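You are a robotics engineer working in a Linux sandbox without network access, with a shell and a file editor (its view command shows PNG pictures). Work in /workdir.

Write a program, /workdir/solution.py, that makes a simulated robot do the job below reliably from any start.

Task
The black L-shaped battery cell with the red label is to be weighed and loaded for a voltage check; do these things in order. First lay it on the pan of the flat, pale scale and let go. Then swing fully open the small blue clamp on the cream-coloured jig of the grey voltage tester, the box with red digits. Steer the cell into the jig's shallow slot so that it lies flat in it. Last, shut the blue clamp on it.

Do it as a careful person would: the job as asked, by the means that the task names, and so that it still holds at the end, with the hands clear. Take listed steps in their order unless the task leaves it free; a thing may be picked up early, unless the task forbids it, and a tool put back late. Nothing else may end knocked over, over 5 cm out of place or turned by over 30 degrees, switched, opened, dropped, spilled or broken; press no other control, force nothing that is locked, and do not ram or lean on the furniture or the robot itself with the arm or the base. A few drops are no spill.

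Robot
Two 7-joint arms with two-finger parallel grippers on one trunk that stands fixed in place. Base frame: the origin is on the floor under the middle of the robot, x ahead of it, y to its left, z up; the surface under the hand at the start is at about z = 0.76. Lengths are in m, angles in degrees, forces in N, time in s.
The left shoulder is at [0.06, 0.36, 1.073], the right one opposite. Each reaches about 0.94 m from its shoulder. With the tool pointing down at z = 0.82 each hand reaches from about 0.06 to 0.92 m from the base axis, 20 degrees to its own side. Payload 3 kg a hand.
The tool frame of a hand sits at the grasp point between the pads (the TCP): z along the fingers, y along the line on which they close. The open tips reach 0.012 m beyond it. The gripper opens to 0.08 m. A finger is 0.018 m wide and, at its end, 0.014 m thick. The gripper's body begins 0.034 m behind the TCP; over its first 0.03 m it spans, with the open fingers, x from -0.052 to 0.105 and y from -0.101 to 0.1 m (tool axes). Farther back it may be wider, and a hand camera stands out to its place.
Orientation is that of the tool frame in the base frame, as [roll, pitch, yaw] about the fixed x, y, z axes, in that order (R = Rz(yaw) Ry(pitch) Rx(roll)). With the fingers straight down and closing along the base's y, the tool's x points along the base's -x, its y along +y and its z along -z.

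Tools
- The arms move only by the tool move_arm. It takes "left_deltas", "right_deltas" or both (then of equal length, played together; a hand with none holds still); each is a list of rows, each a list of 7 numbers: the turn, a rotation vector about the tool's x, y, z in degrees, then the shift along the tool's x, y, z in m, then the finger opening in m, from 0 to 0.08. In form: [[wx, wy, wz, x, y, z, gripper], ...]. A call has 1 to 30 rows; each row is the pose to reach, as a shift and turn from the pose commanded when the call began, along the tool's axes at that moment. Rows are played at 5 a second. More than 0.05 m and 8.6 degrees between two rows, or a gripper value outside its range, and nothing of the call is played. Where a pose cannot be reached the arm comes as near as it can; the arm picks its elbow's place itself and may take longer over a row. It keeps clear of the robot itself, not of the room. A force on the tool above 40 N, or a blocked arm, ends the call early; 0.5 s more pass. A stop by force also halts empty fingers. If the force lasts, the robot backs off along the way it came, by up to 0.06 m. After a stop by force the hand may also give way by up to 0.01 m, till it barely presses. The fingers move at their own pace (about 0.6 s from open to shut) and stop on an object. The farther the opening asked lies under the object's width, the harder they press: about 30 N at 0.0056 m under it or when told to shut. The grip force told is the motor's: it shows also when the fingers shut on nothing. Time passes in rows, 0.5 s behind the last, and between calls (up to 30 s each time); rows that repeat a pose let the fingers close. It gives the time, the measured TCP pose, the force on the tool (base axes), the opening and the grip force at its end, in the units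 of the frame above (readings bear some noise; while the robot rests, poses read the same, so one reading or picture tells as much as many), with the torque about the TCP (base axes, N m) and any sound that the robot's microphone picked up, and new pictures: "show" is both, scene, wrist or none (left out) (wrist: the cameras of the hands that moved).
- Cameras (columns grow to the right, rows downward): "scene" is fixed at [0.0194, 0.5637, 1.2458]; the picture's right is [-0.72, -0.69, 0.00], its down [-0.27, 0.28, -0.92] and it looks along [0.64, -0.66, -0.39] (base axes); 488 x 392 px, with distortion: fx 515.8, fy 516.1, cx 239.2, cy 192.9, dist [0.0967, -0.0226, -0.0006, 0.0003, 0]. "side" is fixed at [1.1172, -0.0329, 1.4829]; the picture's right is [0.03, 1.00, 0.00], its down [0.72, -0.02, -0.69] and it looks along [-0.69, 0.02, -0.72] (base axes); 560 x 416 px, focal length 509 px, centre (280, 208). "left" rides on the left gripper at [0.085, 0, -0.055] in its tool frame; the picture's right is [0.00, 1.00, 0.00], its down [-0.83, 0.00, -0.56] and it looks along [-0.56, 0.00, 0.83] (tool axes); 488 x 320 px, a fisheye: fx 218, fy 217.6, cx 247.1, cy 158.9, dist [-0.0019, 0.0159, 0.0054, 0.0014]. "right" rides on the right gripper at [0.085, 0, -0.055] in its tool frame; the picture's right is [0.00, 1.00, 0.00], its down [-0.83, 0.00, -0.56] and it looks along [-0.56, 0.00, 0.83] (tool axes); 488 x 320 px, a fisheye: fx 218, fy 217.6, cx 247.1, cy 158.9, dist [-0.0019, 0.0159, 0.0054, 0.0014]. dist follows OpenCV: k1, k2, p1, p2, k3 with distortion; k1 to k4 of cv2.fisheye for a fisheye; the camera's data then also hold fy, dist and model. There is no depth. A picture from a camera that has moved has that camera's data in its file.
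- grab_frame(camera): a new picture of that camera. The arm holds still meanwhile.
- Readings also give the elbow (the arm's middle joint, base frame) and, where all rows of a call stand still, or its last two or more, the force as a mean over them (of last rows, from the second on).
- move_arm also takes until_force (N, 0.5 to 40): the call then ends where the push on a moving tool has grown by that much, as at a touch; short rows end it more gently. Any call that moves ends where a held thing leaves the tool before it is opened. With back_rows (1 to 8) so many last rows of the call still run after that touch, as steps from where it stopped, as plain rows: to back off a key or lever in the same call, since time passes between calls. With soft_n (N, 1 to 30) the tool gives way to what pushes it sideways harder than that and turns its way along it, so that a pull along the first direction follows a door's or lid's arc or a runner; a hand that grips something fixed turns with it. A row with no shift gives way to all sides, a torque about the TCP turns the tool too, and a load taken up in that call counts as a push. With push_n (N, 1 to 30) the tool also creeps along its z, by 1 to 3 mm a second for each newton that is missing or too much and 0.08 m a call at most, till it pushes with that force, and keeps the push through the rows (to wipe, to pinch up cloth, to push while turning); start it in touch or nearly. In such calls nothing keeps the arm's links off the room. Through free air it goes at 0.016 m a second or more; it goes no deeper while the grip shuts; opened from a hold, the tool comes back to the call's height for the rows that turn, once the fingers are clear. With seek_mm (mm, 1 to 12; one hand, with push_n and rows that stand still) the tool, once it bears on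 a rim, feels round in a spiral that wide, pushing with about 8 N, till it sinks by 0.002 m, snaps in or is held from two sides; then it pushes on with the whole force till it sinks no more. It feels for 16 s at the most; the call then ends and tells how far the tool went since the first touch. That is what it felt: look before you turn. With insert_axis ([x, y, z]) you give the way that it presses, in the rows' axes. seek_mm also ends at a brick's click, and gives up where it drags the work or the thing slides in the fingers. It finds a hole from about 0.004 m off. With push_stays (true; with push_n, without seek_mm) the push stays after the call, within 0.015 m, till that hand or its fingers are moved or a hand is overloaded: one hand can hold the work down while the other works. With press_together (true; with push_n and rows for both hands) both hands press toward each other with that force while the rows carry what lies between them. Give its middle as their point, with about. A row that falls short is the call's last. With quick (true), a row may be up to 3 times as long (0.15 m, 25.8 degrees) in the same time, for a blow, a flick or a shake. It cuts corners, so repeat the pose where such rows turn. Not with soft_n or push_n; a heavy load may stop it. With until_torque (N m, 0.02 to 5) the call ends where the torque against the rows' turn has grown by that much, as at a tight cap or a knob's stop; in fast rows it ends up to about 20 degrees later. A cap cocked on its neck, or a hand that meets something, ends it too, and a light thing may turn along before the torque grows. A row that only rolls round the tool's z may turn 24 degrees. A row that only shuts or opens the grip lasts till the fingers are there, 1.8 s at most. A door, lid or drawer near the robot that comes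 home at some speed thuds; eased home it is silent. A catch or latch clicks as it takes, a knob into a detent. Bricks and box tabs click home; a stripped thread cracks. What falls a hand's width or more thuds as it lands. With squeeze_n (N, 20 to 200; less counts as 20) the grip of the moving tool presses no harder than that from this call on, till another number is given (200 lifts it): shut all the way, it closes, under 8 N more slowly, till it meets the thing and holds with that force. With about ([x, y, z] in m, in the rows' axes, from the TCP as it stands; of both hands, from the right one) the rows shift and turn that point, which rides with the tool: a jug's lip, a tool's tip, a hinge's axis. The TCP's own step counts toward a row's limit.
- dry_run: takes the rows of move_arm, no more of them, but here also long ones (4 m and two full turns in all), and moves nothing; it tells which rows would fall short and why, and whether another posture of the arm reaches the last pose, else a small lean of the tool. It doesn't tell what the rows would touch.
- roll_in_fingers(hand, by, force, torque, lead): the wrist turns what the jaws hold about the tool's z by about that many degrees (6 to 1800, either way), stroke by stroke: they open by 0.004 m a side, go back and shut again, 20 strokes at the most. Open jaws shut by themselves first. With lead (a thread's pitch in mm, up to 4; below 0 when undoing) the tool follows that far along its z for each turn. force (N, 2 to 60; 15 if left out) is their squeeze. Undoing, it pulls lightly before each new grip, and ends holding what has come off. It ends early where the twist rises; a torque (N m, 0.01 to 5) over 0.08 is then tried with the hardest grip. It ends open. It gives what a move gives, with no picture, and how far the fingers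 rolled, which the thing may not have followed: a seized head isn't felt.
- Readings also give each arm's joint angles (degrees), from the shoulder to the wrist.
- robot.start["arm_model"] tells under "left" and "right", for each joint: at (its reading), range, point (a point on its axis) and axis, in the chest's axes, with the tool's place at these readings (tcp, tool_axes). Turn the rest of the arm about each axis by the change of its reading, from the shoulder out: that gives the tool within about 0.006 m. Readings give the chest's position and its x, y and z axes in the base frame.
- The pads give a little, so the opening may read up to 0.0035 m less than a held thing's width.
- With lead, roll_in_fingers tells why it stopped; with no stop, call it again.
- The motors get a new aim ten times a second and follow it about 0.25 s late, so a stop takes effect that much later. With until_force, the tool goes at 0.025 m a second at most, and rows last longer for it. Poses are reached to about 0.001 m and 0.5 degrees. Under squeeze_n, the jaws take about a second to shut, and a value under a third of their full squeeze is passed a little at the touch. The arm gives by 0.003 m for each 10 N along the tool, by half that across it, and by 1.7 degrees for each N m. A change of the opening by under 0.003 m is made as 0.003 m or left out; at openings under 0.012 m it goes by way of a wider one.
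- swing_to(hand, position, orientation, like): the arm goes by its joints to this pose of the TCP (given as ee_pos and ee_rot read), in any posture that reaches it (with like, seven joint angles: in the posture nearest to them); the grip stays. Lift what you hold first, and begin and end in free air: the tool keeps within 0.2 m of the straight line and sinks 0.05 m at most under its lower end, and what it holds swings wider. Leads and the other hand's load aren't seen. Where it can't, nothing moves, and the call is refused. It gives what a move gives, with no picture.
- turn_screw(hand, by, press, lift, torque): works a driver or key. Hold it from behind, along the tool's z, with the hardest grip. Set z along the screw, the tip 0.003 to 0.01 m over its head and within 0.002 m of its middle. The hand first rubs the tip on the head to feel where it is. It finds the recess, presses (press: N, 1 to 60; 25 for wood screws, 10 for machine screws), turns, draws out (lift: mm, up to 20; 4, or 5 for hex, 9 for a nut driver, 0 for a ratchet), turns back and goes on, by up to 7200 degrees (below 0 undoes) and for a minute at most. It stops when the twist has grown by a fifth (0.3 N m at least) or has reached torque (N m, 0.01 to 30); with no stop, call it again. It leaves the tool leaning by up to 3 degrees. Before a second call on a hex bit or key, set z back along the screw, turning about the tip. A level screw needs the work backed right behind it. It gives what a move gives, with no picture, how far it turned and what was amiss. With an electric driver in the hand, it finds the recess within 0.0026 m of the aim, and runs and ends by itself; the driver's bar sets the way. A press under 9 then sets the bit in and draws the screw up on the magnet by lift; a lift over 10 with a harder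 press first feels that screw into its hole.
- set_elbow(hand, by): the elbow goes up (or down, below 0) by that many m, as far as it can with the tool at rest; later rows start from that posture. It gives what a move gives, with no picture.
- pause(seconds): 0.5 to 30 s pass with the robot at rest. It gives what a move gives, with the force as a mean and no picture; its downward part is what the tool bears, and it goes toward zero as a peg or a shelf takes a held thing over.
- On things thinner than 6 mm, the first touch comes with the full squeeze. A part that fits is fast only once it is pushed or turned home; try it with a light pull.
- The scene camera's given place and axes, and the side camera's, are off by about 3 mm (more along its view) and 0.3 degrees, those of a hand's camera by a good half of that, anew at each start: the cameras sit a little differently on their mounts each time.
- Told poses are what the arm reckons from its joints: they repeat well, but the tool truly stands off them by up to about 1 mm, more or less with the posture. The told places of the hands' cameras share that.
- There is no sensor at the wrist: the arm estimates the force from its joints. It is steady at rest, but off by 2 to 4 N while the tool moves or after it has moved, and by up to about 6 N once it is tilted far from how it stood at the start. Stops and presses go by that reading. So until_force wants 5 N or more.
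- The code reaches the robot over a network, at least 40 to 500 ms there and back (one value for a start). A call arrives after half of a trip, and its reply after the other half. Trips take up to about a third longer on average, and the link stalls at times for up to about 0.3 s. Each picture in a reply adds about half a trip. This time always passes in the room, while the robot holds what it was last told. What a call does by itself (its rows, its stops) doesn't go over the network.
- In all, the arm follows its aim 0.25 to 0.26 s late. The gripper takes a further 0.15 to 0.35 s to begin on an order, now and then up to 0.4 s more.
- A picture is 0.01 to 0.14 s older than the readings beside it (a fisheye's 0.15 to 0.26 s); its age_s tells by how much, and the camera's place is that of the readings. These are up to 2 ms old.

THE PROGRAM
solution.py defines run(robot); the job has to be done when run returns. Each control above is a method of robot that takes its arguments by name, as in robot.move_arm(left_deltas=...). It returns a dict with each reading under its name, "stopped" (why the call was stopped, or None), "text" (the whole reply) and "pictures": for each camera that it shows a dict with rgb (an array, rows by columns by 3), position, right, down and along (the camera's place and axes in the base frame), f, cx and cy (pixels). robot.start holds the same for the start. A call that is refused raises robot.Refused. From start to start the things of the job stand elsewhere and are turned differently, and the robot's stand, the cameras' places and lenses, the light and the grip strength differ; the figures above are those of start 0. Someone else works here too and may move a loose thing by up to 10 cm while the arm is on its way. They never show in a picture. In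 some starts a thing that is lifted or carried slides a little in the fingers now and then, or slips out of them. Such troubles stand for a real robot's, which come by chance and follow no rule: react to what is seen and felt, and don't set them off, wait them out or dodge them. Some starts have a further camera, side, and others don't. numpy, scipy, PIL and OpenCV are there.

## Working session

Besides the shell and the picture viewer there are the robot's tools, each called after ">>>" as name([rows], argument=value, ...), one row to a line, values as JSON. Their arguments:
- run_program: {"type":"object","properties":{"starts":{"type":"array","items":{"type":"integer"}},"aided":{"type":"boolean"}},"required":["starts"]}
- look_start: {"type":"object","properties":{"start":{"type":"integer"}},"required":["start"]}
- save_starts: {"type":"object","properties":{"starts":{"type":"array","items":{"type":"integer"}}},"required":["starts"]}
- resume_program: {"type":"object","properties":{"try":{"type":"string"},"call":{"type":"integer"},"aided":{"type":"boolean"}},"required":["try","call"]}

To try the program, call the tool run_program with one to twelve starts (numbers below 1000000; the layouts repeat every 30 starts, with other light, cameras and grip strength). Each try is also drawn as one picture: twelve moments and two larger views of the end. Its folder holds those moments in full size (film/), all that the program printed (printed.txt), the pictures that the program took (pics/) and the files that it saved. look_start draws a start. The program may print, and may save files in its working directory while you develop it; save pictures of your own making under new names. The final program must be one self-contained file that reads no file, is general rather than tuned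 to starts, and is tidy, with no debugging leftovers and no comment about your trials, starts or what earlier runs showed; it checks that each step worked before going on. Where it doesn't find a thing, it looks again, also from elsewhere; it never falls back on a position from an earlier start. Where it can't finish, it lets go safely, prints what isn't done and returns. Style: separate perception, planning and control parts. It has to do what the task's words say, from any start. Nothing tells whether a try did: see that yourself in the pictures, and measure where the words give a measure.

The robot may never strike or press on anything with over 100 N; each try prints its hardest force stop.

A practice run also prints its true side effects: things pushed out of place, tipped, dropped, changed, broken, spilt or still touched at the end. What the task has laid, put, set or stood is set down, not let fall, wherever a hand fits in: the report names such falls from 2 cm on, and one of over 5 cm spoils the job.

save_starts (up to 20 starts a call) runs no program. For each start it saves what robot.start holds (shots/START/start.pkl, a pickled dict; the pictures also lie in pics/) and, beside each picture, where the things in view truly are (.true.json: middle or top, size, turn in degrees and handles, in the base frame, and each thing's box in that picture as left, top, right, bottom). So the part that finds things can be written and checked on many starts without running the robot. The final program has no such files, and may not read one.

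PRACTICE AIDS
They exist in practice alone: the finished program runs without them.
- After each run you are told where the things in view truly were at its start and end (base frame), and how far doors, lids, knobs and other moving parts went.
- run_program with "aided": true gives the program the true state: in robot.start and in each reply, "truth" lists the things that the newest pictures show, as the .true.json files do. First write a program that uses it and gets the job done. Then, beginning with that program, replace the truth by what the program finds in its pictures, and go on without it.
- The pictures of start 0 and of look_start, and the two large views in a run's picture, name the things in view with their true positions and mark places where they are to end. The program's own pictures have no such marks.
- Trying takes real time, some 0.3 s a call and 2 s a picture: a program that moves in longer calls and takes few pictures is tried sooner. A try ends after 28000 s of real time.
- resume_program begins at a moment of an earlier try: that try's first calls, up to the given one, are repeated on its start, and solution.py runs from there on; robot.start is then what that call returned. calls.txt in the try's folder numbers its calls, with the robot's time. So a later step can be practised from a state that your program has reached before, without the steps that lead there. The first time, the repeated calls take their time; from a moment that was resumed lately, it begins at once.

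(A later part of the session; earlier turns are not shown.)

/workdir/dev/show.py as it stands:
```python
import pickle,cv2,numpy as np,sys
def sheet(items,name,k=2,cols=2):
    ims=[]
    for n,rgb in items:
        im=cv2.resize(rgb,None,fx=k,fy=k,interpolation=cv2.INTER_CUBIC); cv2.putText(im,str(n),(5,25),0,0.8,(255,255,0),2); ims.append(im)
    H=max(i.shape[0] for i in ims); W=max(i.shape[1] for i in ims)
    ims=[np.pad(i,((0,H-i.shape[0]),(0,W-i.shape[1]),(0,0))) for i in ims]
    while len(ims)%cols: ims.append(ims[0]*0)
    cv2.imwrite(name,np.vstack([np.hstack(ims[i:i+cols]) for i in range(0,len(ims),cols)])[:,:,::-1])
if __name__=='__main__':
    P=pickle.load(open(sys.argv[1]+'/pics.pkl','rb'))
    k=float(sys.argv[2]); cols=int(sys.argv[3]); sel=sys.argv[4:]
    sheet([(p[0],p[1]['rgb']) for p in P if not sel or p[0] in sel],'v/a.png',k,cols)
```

>>> run_program(starts=[0], aided=true)

```text
start 0: the program ran to its end; ended at 95 s after 86 calls; force stops 0; side effects: none; picture: runs/005_start0/film.png
truly, at the start (base frame, m): red-flagged battery cell middle [0.5, -0.006, 0.762], turned -119.0 degrees; small steel-top scale pan top [0.718, 0.225, 0.778], turned -90.0 degrees; blue tester clamp middle [0.698, -0.161, 0.796], turned to -0.0 degrees (shut 0.0, open 62.0); tester jig top [0.65, -0.13, 0.778], turned -90.0 degrees; gauge zero key middle [0.62, 0.05, 0.921], slid to -0.0 (shut 0.0, open 0.002); orange gauge lifter middle [0.638, 0.075, 0.828], slid to -0.0 (shut 0.0, open 0.02); small steel-top scale tare button middle [0.614, 0.17, 0.779], slid to -0.0 (shut 0.0, open 0.002); thickness gauge middle [0.675, 0.05, 0.855], turned -90.0 degrees; battery cell middle [0.524, -0.523, 0.862], turned -89.0 degrees;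 cell tabs middle [0.562, -0.553, 0.863], turned to 17.4 degrees (shut 0.0, open 20.0); cell tabs middle [0.518, -0.051, 0.762], turned to -0.0 degrees (shut 0.0, open 20.0); small steel-top scale middle [0.7, 0.225, 0.769], turned -90.0 degrees; cell tabs middle [0.463, -0.555, 0.863], turned to 17.4 degrees (shut 0.0, open 20.0); battery cell middle [0.425, -0.525, 0.862], turned -88.0 degrees; battery cell middle [0.666, -0.515, 0.767], turned -88.0 degrees; tester power switch middle [0.737, -0.078, 0.801], turned to 22.0 degrees (shut -22.0, open 22.0)
truly, at the end (base frame, m): red-flagged battery cell middle [0.649, -0.13, 0.78], turned -90.0 degrees; small steel-top scale pan top [0.718, 0.225, 0.778], turned -90.0 degrees; blue tester clamp middle [0.698, -0.161, 0.796], turned to 0.8 degrees (shut 0.0, open 62.0); tester jig top [0.65, -0.13, 0.778], turned -90.0 degrees; cell tabs middle [0.687, -0.16, 0.78], turned to -0.2 degrees (shut 0.0, open 20.0); tester power switch middle [0.737, -0.078, 0.801], turned to 22.0 degrees (shut -22.0, open 22.0); gauge zero key middle [0.62, 0.05, 0.921], slid to -0.0 (shut 0.0, open 0.002); thickness gauge middle [0.675, 0.05, 0.855], turned -90.0 degrees; orange gauge lifter middle [0.638, 0.075, 0.828], slid to -0.0 (shut 0.0, open 0.02); red air valve middle [0.944, -0.18, 0.953], turned to 0.0 degrees (shut 0.0, open 90.0); small steel-top scale tare button middle [0.614, 0.17, 0.779], slid to -0.0 (shut 0.0, open 0.002); small steel-top scale middle [0.7, 0.225, 0.769], turned -90.0 degrees; battery cell middle [0.666, -0.515, 0.767], turned -88.0 degrees; battery cell middle [0.524, -0.523, 0.862], turned -89.0 degrees; battery cell middle [0.765, -0.511, 0.767], turned -88.0 degrees; reject bin middle [0.95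, 0.1, 0.79], turned -90.0 degrees
truly, parts that move: blue tester clamp turns from 0 (shut) to 62 (open) degrees: -0 at the start, -0 to 62 on the way, 0.8 at the end; gauge zero key slides from 0 (shut) to 2 (open) mm: -0 at the start, -0 to -0 on the way, -0 at the end; orange gauge lifter slides from 0 (shut) to 20 (open) mm: -0 at the start, -0 to -0 on the way, -0 at the end; small steel-top scale tare button slides from 0 (shut) to 2 (open) mm: -0 at the start, -0 to -0 on the way, -0 at the end; cell tabs turns from 0 (shut) to 20 (open) degrees: 17.4 at the start, 17.4 to 17.4 on the way, 17.4 at the end; cell tabs turns from 0 (shut) to 20 (open) degrees: -0 at the start, -0 to -0 on the way, -0 at the end; cell tabs turns from 0 (shut) to 20 (open) degrees: 17.4 at the start, 17.4 to 17.4 on the way, 17.4 at the end; tester power switch turns from -22 (shut) to 22 (open) degrees: 22 at the start, 22 to 22 on the way, 22 at the end
ne []
right shut t 82.7 p [ 0.7269 -0.1607  0.8389] err [-0.3898  0.3     0.8466] [0.  0.  0.1] F [-0.2 -1.2  0.5] op 0.0178 17.4 q [12.7, 42.3, 4.7, 91.5, -4.3, 46.3, 19.0] None []
right swing t 84.0 p [ 0.7152 -0.1607  0.8384] err [0.6853 0.3    0.9736] [ 0.  -0.3  0.1] F [ 2.3 -1.  -0.4] op 0.0178 18.5 q [12.9, 40.4, 4.7, 95.1, -4.4, 44.3, 19.5] None []
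    s45 {'centre': [0.649, -0.13, 0.78], 'yaw': -90.0, 'tilt': 0, 'foot_top_z': [0.778, 0.782]}
    s45 {'centre': [0.708, -0.161, 0.813], 'now': 46.7}
right swing t 85.5 p [ 0.7044 -0.1604  0.8349] err [0.5769 0.6    1.1154] [ 0.  -0.3  0.1] F [ 1.5 -1.9  0.6] op 0.0178 18.1 q [13.0, 39.2, 4.7, 97.8, -4.5, 42.8, 19.8] None []
    s30 {'centre': [0.649, -0.13, 0.78], 'yaw': -90.0, 'tilt': 0, 'foot_top_z': [0.778, 0.782]}
    s30 {'centre': [0.703, -0.161, 0.808], 'now': 31.4}
right swing t 87.2 p [ 0.6945 -0.1607  0.8286] err [0.0617 0.3    1.1003] [ 0.  -0.2  0.1] F [ 1.  -0.3  0.9] op 0.0178 18.0 q [13.2, 38.5, 4.7, 100.3, -4.6, 41.2, 20.1] None []
    s15 {'centre': [0.649, -0.13, 0.78], 'yaw': -90.0, 'tilt': 0, 'foot_top_z': [0.778, 0.782]}
    s15 {'centre': [0.7, -0.161, 0.803], 'now': 16.3}
right swing t 88.8 p [ 0.6876 -0.1604  0.8212] err [-0.7054  0.6     0.3488] [ 0.  -0.1  0.2] F [ 0.9 -0.7  0.5] op 0.0178 18.1 q [13.3, 38.4, 4.7, 101.8, -4.6, 39.9, 20.4] None []
    s3 {'centre': [0.649, -0.13, 0.78], 'yaw': -90.0, 'tilt': 0, 'foot_top_z': [0.778, 0.782]}
    s3 {'centre': [0.698, -0.161, 0.797], 'now': 3.2}
right swing t 90.3 p [ 0.6863 -0.1607  0.82  ] err [0.1157 0.3    2.271 ] [ 0.  -0.2  0.2] F [ 2.1 -1.4  1.8] op 0.0178 17.7 q [13.4, 38.4, 4.6, 102.1, -4.7, 39.5, 20.4] None []
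    s-2 {'centre': [0.649, -0.13, 0.78], 'yaw': -90.0, 'tilt': 0, 'foot_top_z': [0.778, 0.782]}
    s-2 {'centre': [0.698, -0.161, 0.796], 'now': 0.8}
right open t 92.3 p [ 0.6857 -0.1599  0.819 ] err [-0.4843  1.1     1.271 ] [ 0.  -0.2  0.2] F [-0.1 -1.  -0.4] op 0.0398 0.0 q [13.4, 38.4, 4.6, 102.2, -4.7, 39.4, 20.5] None []
right  t 93.4 p [ 0.685  -0.1606  0.8781] err [-1.1843  0.4     0.371 ] [ 0.  -0.2  0.2] F [-1.9 -0.7 -0.8] op 0.0398 0.0 q [13.1, 32.0, 5.1, 103.0, -4.0, 45.0, 20.1] None []
right  t 94.6 p [ 0.6494 -0.1492  0.899 ] err [-0.6  0.8  1. ] [ 0.  -0.3  0.1] F [ 0.  -1.8 -0.7] op 0.0398 0.2 q [14.2, 25.5, 5.8, 110.4, -3.8, 44.1, 22.0] None []
    done {'centre': [0.649, -0.13, 0.78], 'yaw': -90.0, 'tilt': 0, 'foot_top_z': [0.778, 0.782]}
    done {'centre': [0.698, -0.161, 0.796], 'now': 0.8}
```

```bash
cd /workdir && cut -c1-260 runs/005_start0/printed.txt | head -190; python3 dev/show.py runs/005_start0 2 2 shut lifted j30 j10 jrel jup | true
```

```text
left above t 3.7 p [0.4932 0.0096 0.852 ] err [0.1593 0.3089 0.    ] [ 0.01  0.22 -0.  ] F [-1.3  0.5 -0.3] op 0.0499 0.1 q [21.7, 22.4, 16.8, 125.5, -11.2, 33.6, -72.3] None []
    above {'centre': [0.5, -0.006, 0.762], 'yaw': -119.0, 'tilt': 0, 'foot_top_z': [0.76, 0.764]}
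    above {'centre': [0.698, -0.161, 0.796], 'now': -0.0}
left near t 5.0 p [0.4923 0.0093 0.78  ] err [-0.7407  0.0089  0.    ] [ 0.15  0.26 -0.1 ] F [-1.6  0.4  0.5] op 0.0499 0.0 q [24.3, 32.0, 13.4, 123.7, -16.1, 26.1, -68.8] None []
    near {'centre': [0.5, -0.006, 0.762], 'yaw': -119.0, 'tilt': 0, 'foot_top_z': [0.76, 0.764]}
    near {'centre': [0.698, -0.161, 0.796], 'now': -0.0}
left touch t 7.4 p [0.4931 0.0087 0.7727] err [ 0.0593 -0.5911  5.7   ] [ 0.  0. -0.] F [-3.6 -0.1  1.8] op 0.0499 0.2 q [24.6, 33.1, 12.9, 123.4, -16.6, 25.2, -68.4] stopped in row 7 (left hand): the force on the tool changed by as much as was asked; the comm
t: 7.4
left_ee_pos: [0.4931, 0.0087, 0.7727]
left_ee_rot: [-180.0, 0.0, 61.0]
left_wrist_force: [-3.6, -0.1, 1.8]
left_wrist_torque: [-0.04, -0.44, -0.02]
left_opening: 0.0499
left_grasp_force: 0.2
left_joint angles: [24.6, 33.1, 12.9, 123.4, -16.6, 25.2, -68.4]
left_elbow: [0.27, 0.2432, 1.2941]
right_ee_pos: [0.5884, -0.3037, 1.0382]
right_ee_rot: [180.0, 0.0, 180.0]
right_wrist_force: [-0.7, 0.1, -0.7]
right_wrist_torque: [-0.07, 0.0, 0.1]
right_opening: 0.08
right_grasp_force: 0.0
right_joint angles: [4.8, -0.8, 1.3, 124.5, 0.0, 56.2, 6.1]
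right_elbow: [0.1379, -0.3522, 1.3901]
left joints allow a turn about the tool's z of: [170.0, -240.0]
chest position: [0.0, 0.0002, 1.0731]
chest axes: [[1.0, 0.0, 0.0], [0.0, 1.0, 0.0], [0.0, 0.0, 1.0]]
stopped in row 7 (left hand): the force on the tool changed by as much as was asked; the commanded pose now lies on the row's line, as far along as the tool got
left back t 8.3 p [0.4929 0.0089 0.7738] err [-0.2  0.2  0.1] [0.05 0.09 0.  ] F [-2.8 -1.4 -0.7] op 0.0499 0.0 q [24.6, 32.9, 13.0, 123.4, -16.6, 25.3, -68.4] None []
left shut t 10.2 p [0.4925 0.0092 0.7739] err [-0.6  0.5  0.2] [0. 0. 0.] F [ 0.9 -2.2 -0.8] op 0.0351 22.9 q [24.5, 32.9, 13.0, 123.5, -16.6, 25.2, -68.5] None []
    shut {'centre': [0.499, -0.005, 0.762], 'yaw': -119.0, 'tilt': 0, 'foot_top_z': [0.76, 0.764]}
    shut {'centre': [0.698, -0.161, 0.796], 'now': -0.0}
left lift t 11.8 p [0.4931 0.0092 0.804 ] err [0.  0.5 0.3] [0. 0. 0.] F [-1.3  0.7 -2.5] op 0.0351 23.8 q [23.1, 28.8, 14.8, 124.6, -15.0, 28.3, -69.6] None []
    lifted {'centre': [0.499, -0.005, 0.792], 'yaw': -119.0, 'tilt': 0, 'foot_top_z': [0.79, 0.794]}
    lifted {'centre': [0.698, -0.161, 0.796], 'now': -0.0}
left carry t 14.1 p [0.5001 0.2258 0.8297] err [ 0.1  0.8 -0.3] [ 0.  -0.   0.3] F [-2.6 -0.9  0.5] op 0.0351 23.4 q [6.8, 13.3, 9.3, 144.9, -5.7, 22.1, -68.7] None []
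    carry {'centre': [0.512, 0.216, 0.818], 'yaw': -89.0, 'tilt': 0, 'foot_top_z': [0.816, 0.82]}
    carry {'centre': [0.698, -0.161, 0.796], 'now': -0.0}
left overpan t 16.2 p [0.7048 0.2357 0.82  ] err [ 0.3  0.7 -0. ] [ 0.  -0.   0.2] F [-2.3  0.4  1. ] op 0.0351 23.2 q [4.0, 38.5, 7.4, 102.1, -7.2, 39.8, -74.5] None []
    overpan {'centre': [0.716, 0.226, 0.808], 'yaw': -89.0, 'tilt': 0, 'foot_top_z': [0.805, 0.81]}
    overpan {'centre': [0.698, -0.161, 0.796], 'now': -0.0}
left  t 17.4 p [0.7044 0.2351 0.7964] err [-0.1  0.1  0.4] [ 0.  -0.1  0.2] F [-1.1 -0.7  0.8] op 0.0351 24.0 q [5.5, 41.1, 5.8, 101.7, -6.2, 37.5, -75.0] None []
left touch t 18.8 p [0.7041 0.2355 0.7921] err [-0.4  0.5  7.1] [ 0.  -0.   0.2] F [-1.6 -1.3  2.4] op 0.0349 23.5 q [5.5, 41.6, 5.7, 101.5, -6.3, 37.3, -75.0] stopped in row 4 (left hand): the force on the tool changed by as much as was asked; the commanded p
left back t 19.9 p [0.7042 0.2353 0.7927] err [ 0.1 -0.2 -0.4] [0. 0. 0.] F [-1.5 -1.3  1.8] op 0.0349 23.7 q [5.5, 41.4, 5.7, 101.6, -6.3, 37.3, -75.0] None []
left open t 21.6 p [0.7042 0.2353 0.7928] err [ 0.1 -0.2 -0.3] [0. 0. 0.] F [-1.5 -1.3  2.4] op 0.0499 0.0 q [5.5, 41.4, 5.7, 101.5, -6.3, 37.3, -75.0] None []
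left  t 22.8 p [0.7041 0.2351 0.8732] err [ 0.  -0.4  0.1] [ 0.  -0.1 -0. ] F [-0.5  0.6 -1.3] op 0.0499 0.1 q [4.5, 32.8, 7.1, 102.7, -5.4, 44.8, -75.5] None []
    onpan {'centre': [0.716, 0.226, 0.78], 'yaw': -89.0, 'tilt': 0, 'foot_top_z': [0.778, 0.782]}
    onpan {'centre': [0.698, -0.161, 0.796], 'now': -0.0}
right aboveknob t 25.8 p [ 0.6873 -0.1614  0.9174] err [ 0.3 -0.4  1.4] [0.  0.  0.1] F [-1.1  1.3 -0.1] op 0.04 0.1 q [12.9, 28.8, 5.2, 101.7, -3.3, 49.6, 19.6] None []
    k_above {'centre': [0.716, 0.226, 0.78], 'yaw': -89.0, 'tilt': 0, 'foot_top_z': [0.778, 0.782]}
    k_above {'centre': [0.698, -0.161, 0.796], 'now': -0.0}
right knob t 28.1 p [ 0.6866 -0.1614  0.8191] err [-0.4 -0.4  0.1] [0.  0.  0.1] F [-0.6 -0.9 -1.1] op 0.04 0.2 q [13.5, 38.5, 4.4, 101.9, -4.3, 39.7, 20.2] None []
    k_at {'centre': [0.716, 0.226, 0.78], 'yaw': -89.0, 'tilt': 0, 'foot_top_z': [0.778, 0.782]}
    k_at {'centre': [0.698, -0.161, 0.796], 'now': -0.0}
right shut t 30.6 p [ 0.6867 -0.1605  0.8193] err [-0.3  0.5  0.3] [0.  0.  0.1] F [-0.8 -1.2 -0.9] op 0.0178 17.6 q [13.6, 38.5, 4.4, 101.9, -4.3, 39.7, 20.3] None []
right swing t 31.9 p [ 0.6925 -0.1605  0.8263] err [-1.9383  0.5    -1.1997] [-0.   0.3  0.2] F [-4.3 -1.5 -1.3] op 0.0178 17.9 q [13.4, 38.7, 4.5, 100.2, -4.1, 41.6, 19.8] None []
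    k15 {'centre': [0.716, 0.226, 0.78], 'yaw': -89.0, 'tilt': 0, 'foot_top_z': [0.778, 0.782]}
    k15 {'centre': [0.699, -0.161, 0.801], 'now': 12.0}
right swing t 33.5 p [ 0.7022 -0.1605  0.8335] err [-1.6231  0.5    -0.2846] [0.1 0.3 0.3] F [-3.7  0.1 -0.9] op 0.0178 18.0 q [13.2, 39.3, 4.5, 97.9, -4.0, 43.2, 19.4] None []
    k30 {'centre': [0.716, 0.226, 0.78], 'yaw': -89.0, 'tilt': 0, 'foot_top_z': [0.778, 0.782]}
    k30 {'centre': [0.702, -0.161, 0.807], 'now': 27.9}
right swing t 35.0 p [ 0.7133 -0.1607  0.8377] err [-1.2147  0.3     0.2736] [-0.   0.2  0.2] F [-3.4 -2.  -1.1] op 0.0178 18.2 q [13.1, 40.5, 4.5, 95.0, -4.0, 44.9, 19.1] None []
    k45 {'centre': [0.716, 0.226, 0.78], 'yaw': -89.0, 'tilt': 0, 'foot_top_z': [0.778, 0.782]}
    k45 {'centre': [0.707, -0.161, 0.812], 'now': 43.5}
right swing t 36.6 p [ 0.7247 -0.1604  0.8388] err [-1.0846  0.6     0.6231] [-0.   0.1  0.1] F [-2.4  0.6 -1.1] op 0.0178 18.1 q [13.0, 42.1, 4.3, 91.9, -4.0, 46.3, 18.9] None []
    k60 {'centre': [0.716, 0.226, 0.78], 'yaw': -89.0, 'tilt': 0, 'foot_top_z': [0.778, 0.782]}
    k60 {'centre': [0.713, -0.161, 0.816], 'now': 58.3}
right swing t 38.2 p [ 0.7277 -0.1606  0.8386] err [-1.0897  0.4     0.7225] [-0.   0.3  0.1] F [-4.6  0.4 -1. ] op 0.0178 17.4 q [12.9, 42.6, 4.4, 90.9, -3.9, 46.9, 18.7] None []
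    k64 {'centre': [0.716, 0.226, 0.78], 'yaw': -89.0, 'tilt': 0, 'foot_top_z': [0.778, 0.782]}
    k64 {'centre': [0.714, -0.161, 0.816], 'now': 62.0}
right open t 40.1 p [ 0.7282 -0.1613  0.8386] err [-0.5897 -0.3     0.7225] [-0.   0.2  0.1] F [-1.2  1.  -1.6] op 0.0398 0.1 q [12.9, 42.7, 4.3, 90.9, -3.9, 46.8, 18.7] None []
    k_rel {'centre': [0.716, 0.226, 0.78], 'yaw': -89.0, 'tilt': 0, 'foot_top_z': [0.778, 0.782]}
    k_rel {'centre': [0.714, -0.161, 0.816], 'now': 61.9}
right  t 41.5 p [ 0.7285 -0.1606  0.8986] err [-0.2897  0.4     0.7225] [0.  0.  0.1] F [-0.6  0.5 -2.4] op 0.0398 0.0 q [12.7, 37.0, 4.6, 91.0, -3.5, 52.2, 18.5] None []
right  t 43.4 p [ 0.6504 -0.1492  0.8979] err [ 0.4  0.8 -0.1] [0.  0.  0.1] F [-0.2  0.   0.6] op 0.0398 0.0 q [14.5, 25.8, 5.5, 109.9, -3.4, 44.3, 21.8] None []
    k_open {'centre': [0.716, 0.226, 0.78], 'yaw': -89.0, 'tilt': 0, 'foot_top_z': [0.778, 0.782]}
    k_open {'centre': [0.714, -0.161, 0.816], 'now': 61.9}
right  t 45.8 p [ 0.5005 -0.3496  0.9994] err [ 0.5  0.4 -0.6] [ 0.2 -0.2  0.1] F [ 0.  -0.4  0.2] op 0.0398 0.0 q [2.8, -12.9, -1.5, 144.5, -0.2, 48.2, 1.4] None []
left above t 46.7 p [0.7047 0.2352 0.8699] err [ 0.2  0.2 -0.1] [ 0.   0.  -0.4] F [-2.6 -0.5  0.3] op 0.0499 0.0 q [4.5, 33.1, 7.1, 102.6, -5.6, 44.6, -75.9] None []
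    above {'centre': [0.716, 0.226, 0.78], 'yaw': -89.0, 'tilt': 0, 'foot_top_z': [0.778, 0.782]}
    above {'centre': [0.714, -0.161, 0.816], 'now': 61.9}
left near t 48.0 p [0.7049 0.2345 0.7985] err [ 0.4 -0.5  0.5] [-0.  -0.1 -0.3] F [-2.3 -1.   0.5] op 0.0499 0.0 q [5.0, 41.0, 6.4, 101.5, -6.9, 37.9, -75.0] None []
    near {'centre': [0.716, 0.226, 0.78], 'yaw': -89.0, 'tilt': 0, 'foot_top_z': [0.778, 0.782]}
    near {'centre': [0.714, -0.161, 0.816], 'now': 61.9}
left touch t 50.3 p [0.7048 0.2349 0.7909] err [ 0.3 -0.1  5.9] [ 0.   0.  -0.3] F [-2.8  0.3  2.6] op 0.0499 0.1 q [5.0, 41.9, 6.4, 101.3, -7.1, 37.2, -74.9] stopped in row 7 (left hand): the force on the tool changed by as much as was asked; the commanded po
t: 50.3
left_ee_pos: [0.7048, 0.2349, 0.7909]
left_ee_rot: [-180.0, 0.0, 89.7]
left_wrist_force: [-2.8, 0.3, 2.6]
left_wrist_torque: [-0.04, -0.04, 0.06]
left_opening: 0.0499
left_grasp_force: 0.1
left_joint angles: [5.0, 41.9, 6.4, 101.3, -7.1, 37.2, -74.9]
left_elbow: [0.3299, 0.327, 1.2539]
right_ee_pos: [0.5006, -0.3498, 0.9998]
right_ee_rot: [180.0, 0.0, -179.9]
right_wrist_force: [-0.9, -0.7, 0.0]
right_wrist_torque: [0.07, 0.02, 0.09]
right_opening: 0.0398
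right_grasp_force: 0.0
right_joint angles: [2.8, -12.8, -1.5, 144.3, -0.4, 48.5, 1.5]
right_elbow: [0.07, -0.3623, 1.399]
left joints allow a turn about the tool's z of: [160.0, -230.0]
chest position: [0.0, 0.0002, 1.0731]
chest axes: [[1.0, 0.0, 0.0], [0.0, 1.0, 0.0], [0.0, 0.0, 1.0]]
stopped in row 7 (left hand): the force on the tool changed by as much as was asked; the commanded pose now lies on the row's line, as far along as the tool got
left back t 51.2 p [0.7049 0.2347 0.7917] err [ 0.1 -0.2 -0.2] [0. 0. 0.] F [-1.5  0.6  0.3] op 0.0499 0.1 q [5.0, 41.7, 6.4, 101.3, -7.0, 37.4, -75.0] None []
left shut t 53.3 p [0.7049 0.2347 0.7917] err [ 0.1 -0.2 -0.2] [0. 0. 0.] F [-1.5  0.6  0.2] op 0.0351 23.0 q [4.9, 41.8, 6.4, 101.3, -7.0, 37.4, -75.0] None []
    shut {'centre': [0.717, 0.226, 0.78], 'yaw': -90.0, 'tilt': 0, 'foot_top_z': [0.778, 0.782]}
    shut {'centre': [0.714, -0.161, 0.816], 'now': 61.9}
left lift t 54.9 p [0.7041 0.2346 0.8215] err [-0.7 -0.3 -0.4] [0.  0.1 0. ] F [-1.9 -1.4 -2. ] op 0.0351 23.7 q [4.6, 38.3, 7.0, 102.2, -6.7, 40.0, -75.2] None []
    lifted {'centre': [0.716, 0.226, 0.81], 'yaw': -90.0, 'tilt': 0, 'foot_top_z': [0.808, 0.812]}
    lifted {'centre': [0.714, -0.161, 0.816], 'now': 61.9}
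left carry t 57.3 p [0.4977 0.2248 0.8301] err [-0.3 -0.2  0.1] [0.  0.1 0. ] F [-1.9  0.1 -0.4] op 0.0351 23.2 q [5.7, 13.1, 10.4, 145.2, -6.1, 22.1, -68.8] None []
left  t 59.8 p [ 0.4987 -0.1201  0.8299] err [ 0.7 -0.1 -0.1] [-0. -0.  0.] F [-1.3 -0.6  1.1] op 0.0351 23.7 q [35.8, 37.1, 12.6, 103.8, -11.8, 40.5, -35.3] None []
    carry2 {'centre': [0.51, -0.129, 0.818], 'yaw': -90.0, 'tilt': 0, 'foot_top_z': [0.816, 0.82]}
    carry2 {'centre': [0.714, -0.161, 0.816], 'now': 61.9}
left  t 61.3 p [ 0.6169 -0.1197  0.8192] err [ 0.4  0.3 -0.8] [-0.1  0.1 -0. ] F [-3.3 -2.1  0.5] op 0.0351 23.5 q [32.2, 52.0, 11.4, 77.9, -11.4, 51.2, -43.8] None []
    j30 {'centre': [0.629, -0.129, 0.808], 'yaw': -90.0, 'tilt': 0, 'foot_top_z': [0.805, 0.81]}
    j30 {'centre': [0.714, -0.161, 0.816], 'now': 61.9}
left  t 62.6 p [ 0.6363 -0.12    0.8001] err [-0.2  0.   0.1] [-0.  -0.  -0.1] F [-2.   0.  -0.3] op 0.0351 23.2 q [32.1, 57.1, 11.0, 71.5, -11.6, 52.5, -45.1] None []
    j10 {'centre': [0.649, -0.129, 0.789], 'yaw': -90.0, 'tilt': 0, 'foot_top_z': [0.786, 0.791]}
    j10 {'centre': [0.714, -0.161, 0.816], 'now': 61.9}
left touch t 65.2 p [ 0.6371 -0.1208  0.7917] err [ 0.6 -0.8  6.7] [-0.1  0.   0. ] F [-0.9  0.5  1.2] op 0.0349 23.6 q [32.2, 58.2, 10.9, 70.7, -11.7, 52.1, -45.1] stopped in row 8 (left hand): the force on the tool changed by as much as was asked; the comman
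    j0 {'centre': [0.649, -0.13, 0.78], 'yaw': -90.0, 'tilt': 0, 'foot_top_z': [0.778, 0.782]}
    j0 {'centre': [0.714, -0.161, 0.816], 'now': 61.9}
left back t 66.4 p [ 0.6372 -0.1209  0.7923] err [ 0.1 -0.1 -0.4] [ 0.1 -0.  -0. ] F [-1.9 -1.9  0.4] op 0.0349 23.3 q [32.2, 58.1, 10.9, 70.7, -11.7, 52.2, -45.1] None []
left open t 68.0 p [ 0.6372 -0.1209  0.7924] err [ 0.1 -0.1 -0.3] [ 0.1 -0.  -0. ] F [-1.9 -1.8  0.9] op 0.045 0.0 q [32.2, 58.1, 10.9, 70.7, -11.7, 52.2, -45.1] None []
    jrel {'centre': [0.649, -0.13, 0.78], 'yaw': -90.0, 'tilt': 0, 'foot_top_z': [0.778, 0.782]}
    jrel {'centre': [0.714, -0.161, 0.816], 'now': 61.9}
left  t 69.4 p [ 0.637  -0.1202  0.8531] err [-0.1  0.6  0.4] [ 0.1 -0.  -0. ] F [ 0.7 -0.7  0. ] op 0.045 0.2 q [31.5, 51.9, 11.8, 72.7, -11.1, 56.5, -45.3] None []
    jup {'centre': [0.649, -0.13, 0.78], 'yaw': -90.0, 'tilt': 0, 'foot_top_z': [0.778, 0.782]}
    jup {'centre': [0.714, -0.161, 0.816], 'now': 61.9}
left  t 72.7 p [0.4509 0.0992 0.9009] err [ 0.9 -0.8  0.9] [ 0.1 -0.  -0. ] F [-2.1 -1.2 -0.8] op 0.045 0.3 q [17.4, 3.7, 16.1, 143.1, -1.8, 33.4, -55.3] None []
left  t 74.8 p [0.4492 0.299  1.0007] err [-0.8 -1.   0.7] [0. 0. 0.] F [-1.7 -1.4 -0.1] op 0.045 0.1 q [7.2, -21.3, 1.7, 152.3, 0.9, 49.0, -82.1] None []
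right  t 76.9 p [ 0.6499 -0.1487  0.8979] err [-0.1  1.3 -0.1] [-0.1  0.1  0.1] F [-1.4 -0.4  0.1] op 0.0398 0.1 q [13.9, 25.9, 6.1, 109.8, -3.9, 44.6, 22.2] None []
    loaded {'centre': [0.649, -0.13, 0.78], 'yaw': -90.0, 'tilt': 0, 'foot_top_z': [0.778, 0.782]}
    loaded {'centre': [0.714, -0.161, 0.816], 'now': 61.9}
right  t 79.0 p [ 0.7271 -0.1602  0.8966] err [-0.1898  0.8     1.5466] [0.  0.  0.1] F [-0.8  0.1 -0.9] op 0.0398 0.1 q [12.4, 37.0, 5.1, 91.3, -3.9, 51.8, 18.8] None []
right  t 80.2 p [ 0.7269 -0.1605  0.8388] err [-0.3898  0.5     0.7466] [0.  0.  0.1] F [ 0.  -0.8  0.1] op 0.0398 0.0 q [12.7, 42.3, 4.7, 91.5, -4.3, 46.3, 19.0] None []
right shut t 82.7 p [ 0.7269 -0.1607  0.8389] err [-0.3898  0.3     0.8466] [0.  0.  0.1] F [-0.2 -1.2  0.5] op 0.0178 17.4 q [12.7, 42.3, 4.7, 91.5, -4.3, 46.3, 19.0] None []
right swing t 84.0 p [ 0.7152 -0.1607  0.8384] err [0.6853 0.3    0.9736] [ 0.  -0.3  0.1] F [ 2.3 -1.  -0.4] op 0.0178 18.5 q [12.9, 40.4, 4.7, 95.1, -4.4, 44.3, 19.5] None []
    s45 {'centre': [0.649, -0.13, 0.78], 'yaw': -90.0, 'tilt': 0, 'foot_top_z': [0.778, 0.782]}
    s45 {'centre': [0.708, -0.161, 0.813], 'now': 46.7}
right swing t 85.5 p [ 0.7044 -0.1604  0.8349] err [0.5769 0.6    1.1154] [ 0.  -0.3  0.1] F [ 1.5 -1.9  0.6] op 0.0178 18.1 q [13.0, 39.2, 4.7, 97.8, -4.5, 42.8, 19.8] None []
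    s30 {'centre': [0.649, -0.13, 0.78], 'yaw': -90.0, 'tilt': 0, 'foot_top_z': [0.778, 0.782]}
    s30 {'centre': [0.703, -0.161, 0.808], 'now': 31.4}
right swing t 87.2 p [ 0.6945 -0.1607  0.8286] err [0.0617 0.3    1.1003] [ 0.  -0.2  0.1] F [ 1.  -0.3  0.9] op 0.0178 18.0 q [13.2, 38.5, 4.7, 100.3, -4.6, 41.2, 20.1] None []
    s15 {'centre': [0.649, -0.13, 0.78], 'yaw': -90.0, 'tilt': 0, 'foot_top_z': [0.778, 0.782]}
    s15 {'centre': [0.7, -0.161, 0.803], 'now': 16.3}
right swing t 88.8 p [ 0.6876 -0.1604  0.8212] err [-0.7054  0.6     0.3488] [ 0.  -0.1  0.2] F [ 0.9 -0.7  0.5] op 0.0178 18.1 q [13.3, 38.4, 4.7, 101.8, -4.6, 39.9, 20.4] None []
    s3 {'centre': [0.649, -0.13, 0.78], 'yaw': -90.0, 'tilt': 0, 'foot_top_z': [0.778, 0.782]}
    s3 {'centre': [0.698, -0.161, 0.797], 'now': 3.2}
right swing t 90.3 p [ 0.6863 -0.1607  0.82  ] err [0.1157 0.3    2.271 ] [ 0.  -0.2  0.2] F [ 2.1 -1.4  1.8] op 0.0178 17.7 q [13.4, 38.4, 4.6, 102.1, -4.7, 39.5, 20.4] None []
    s-2 {'centre': [0.649, -0.13, 0.78], 'yaw': -90.0, 'tilt': 0, 'foot_top_z': [0.778, 0.782]}
    s-2 {'centre': [0.698, -0.161, 0.796], 'now': 0.8}
right open t 92.3 p [ 0.6857 -0.1599  0.819 ] err [-0.4843  1.1     1.271 ] [ 0.  -0.2  0.2] F [-0.1 -1.  -0.4] op 0.0398 0.0 q [13.4, 38.4, 4.6, 102.2, -4.7, 39.4, 20.5] None []
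right  t 93.4 p [ 0.685  -0.1606  0.8781] err [-1.1843  0.4     0.371 ] [ 0.  -0.2  0.2] F [-1.9 -0.7 -0.8] op 0.0398 0.0 q [13.1, 32.0, 5.1, 103.0, -4.0, 45.0, 20.1] None []
right  t 94.6 p [ 0.6494 -0.1492  0.899 ] err [-0.6  0.8  1. ] [ 0.  -0.3  0.1] F [ 0.  -1.8 -0.7] op 0.0398 0.2 q [14.2, 25.5, 5.8, 110.4, -3.8, 44.1, 22.0] None []
    done {'centre': [0.649, -0.13, 0.78], 'yaw': -90.0, 'tilt': 0, 'foot_top_z': [0.778, 0.782]}
    done {'centre': [0.698, -0.161, 0.796], 'now': 0.8}
```

View /workdir/runs/005_start0/film.png

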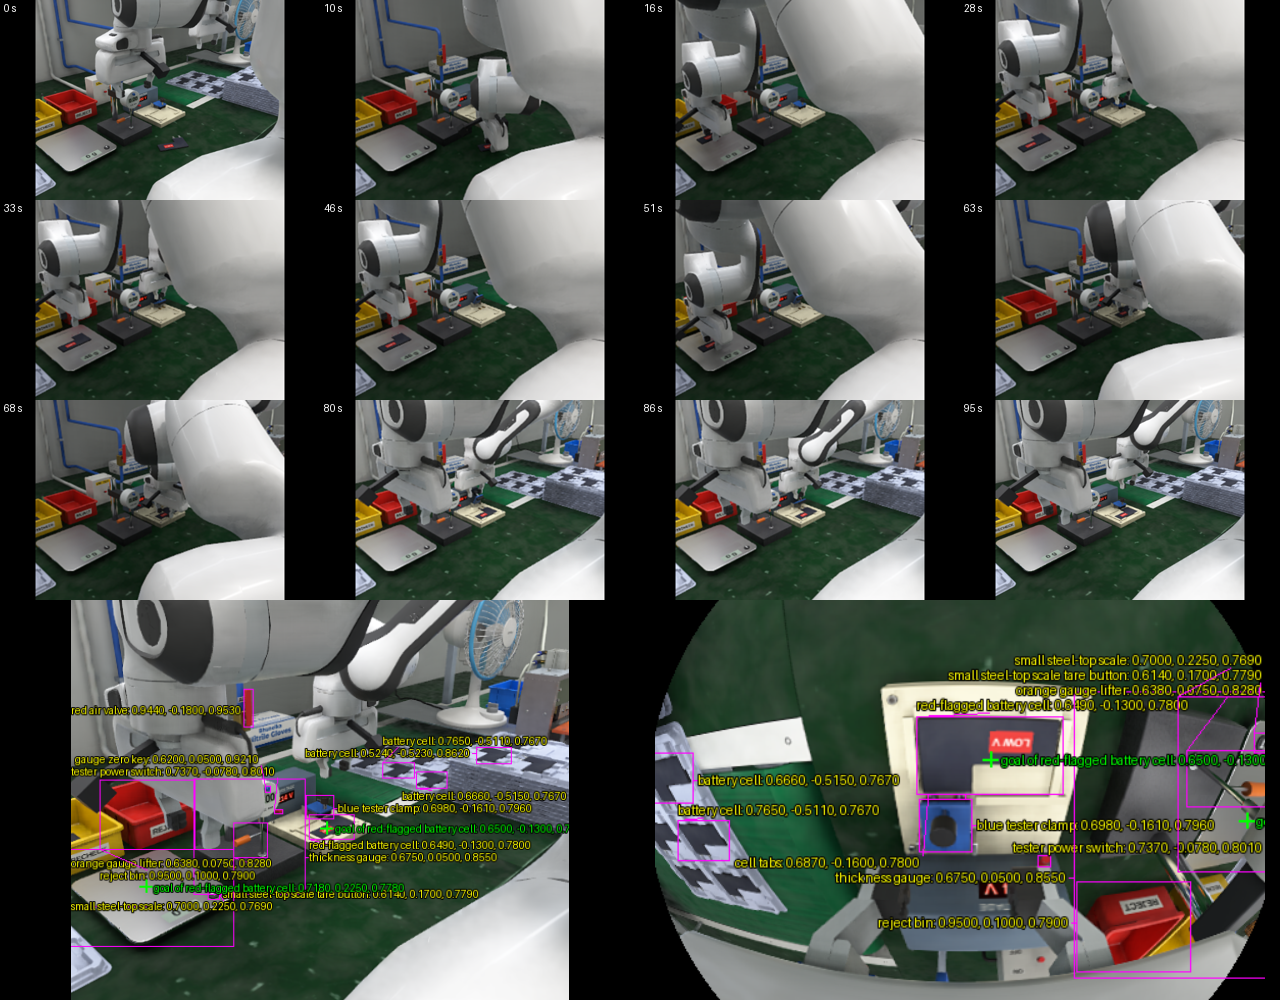

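```bash
cd /workdir && python3 dev/show.py runs/005_start0 2 2 j30 j10 jrel jup; cp v/a.png v/b.png;  python3 dev/show.py runs/005_start0 2 2 carry overpan onpan carry2; cp v/a.png v/c.png; python3 dev/show.py runs/005_start0 2 2 k_at k_open loaded done
```

```text
(no output)
```

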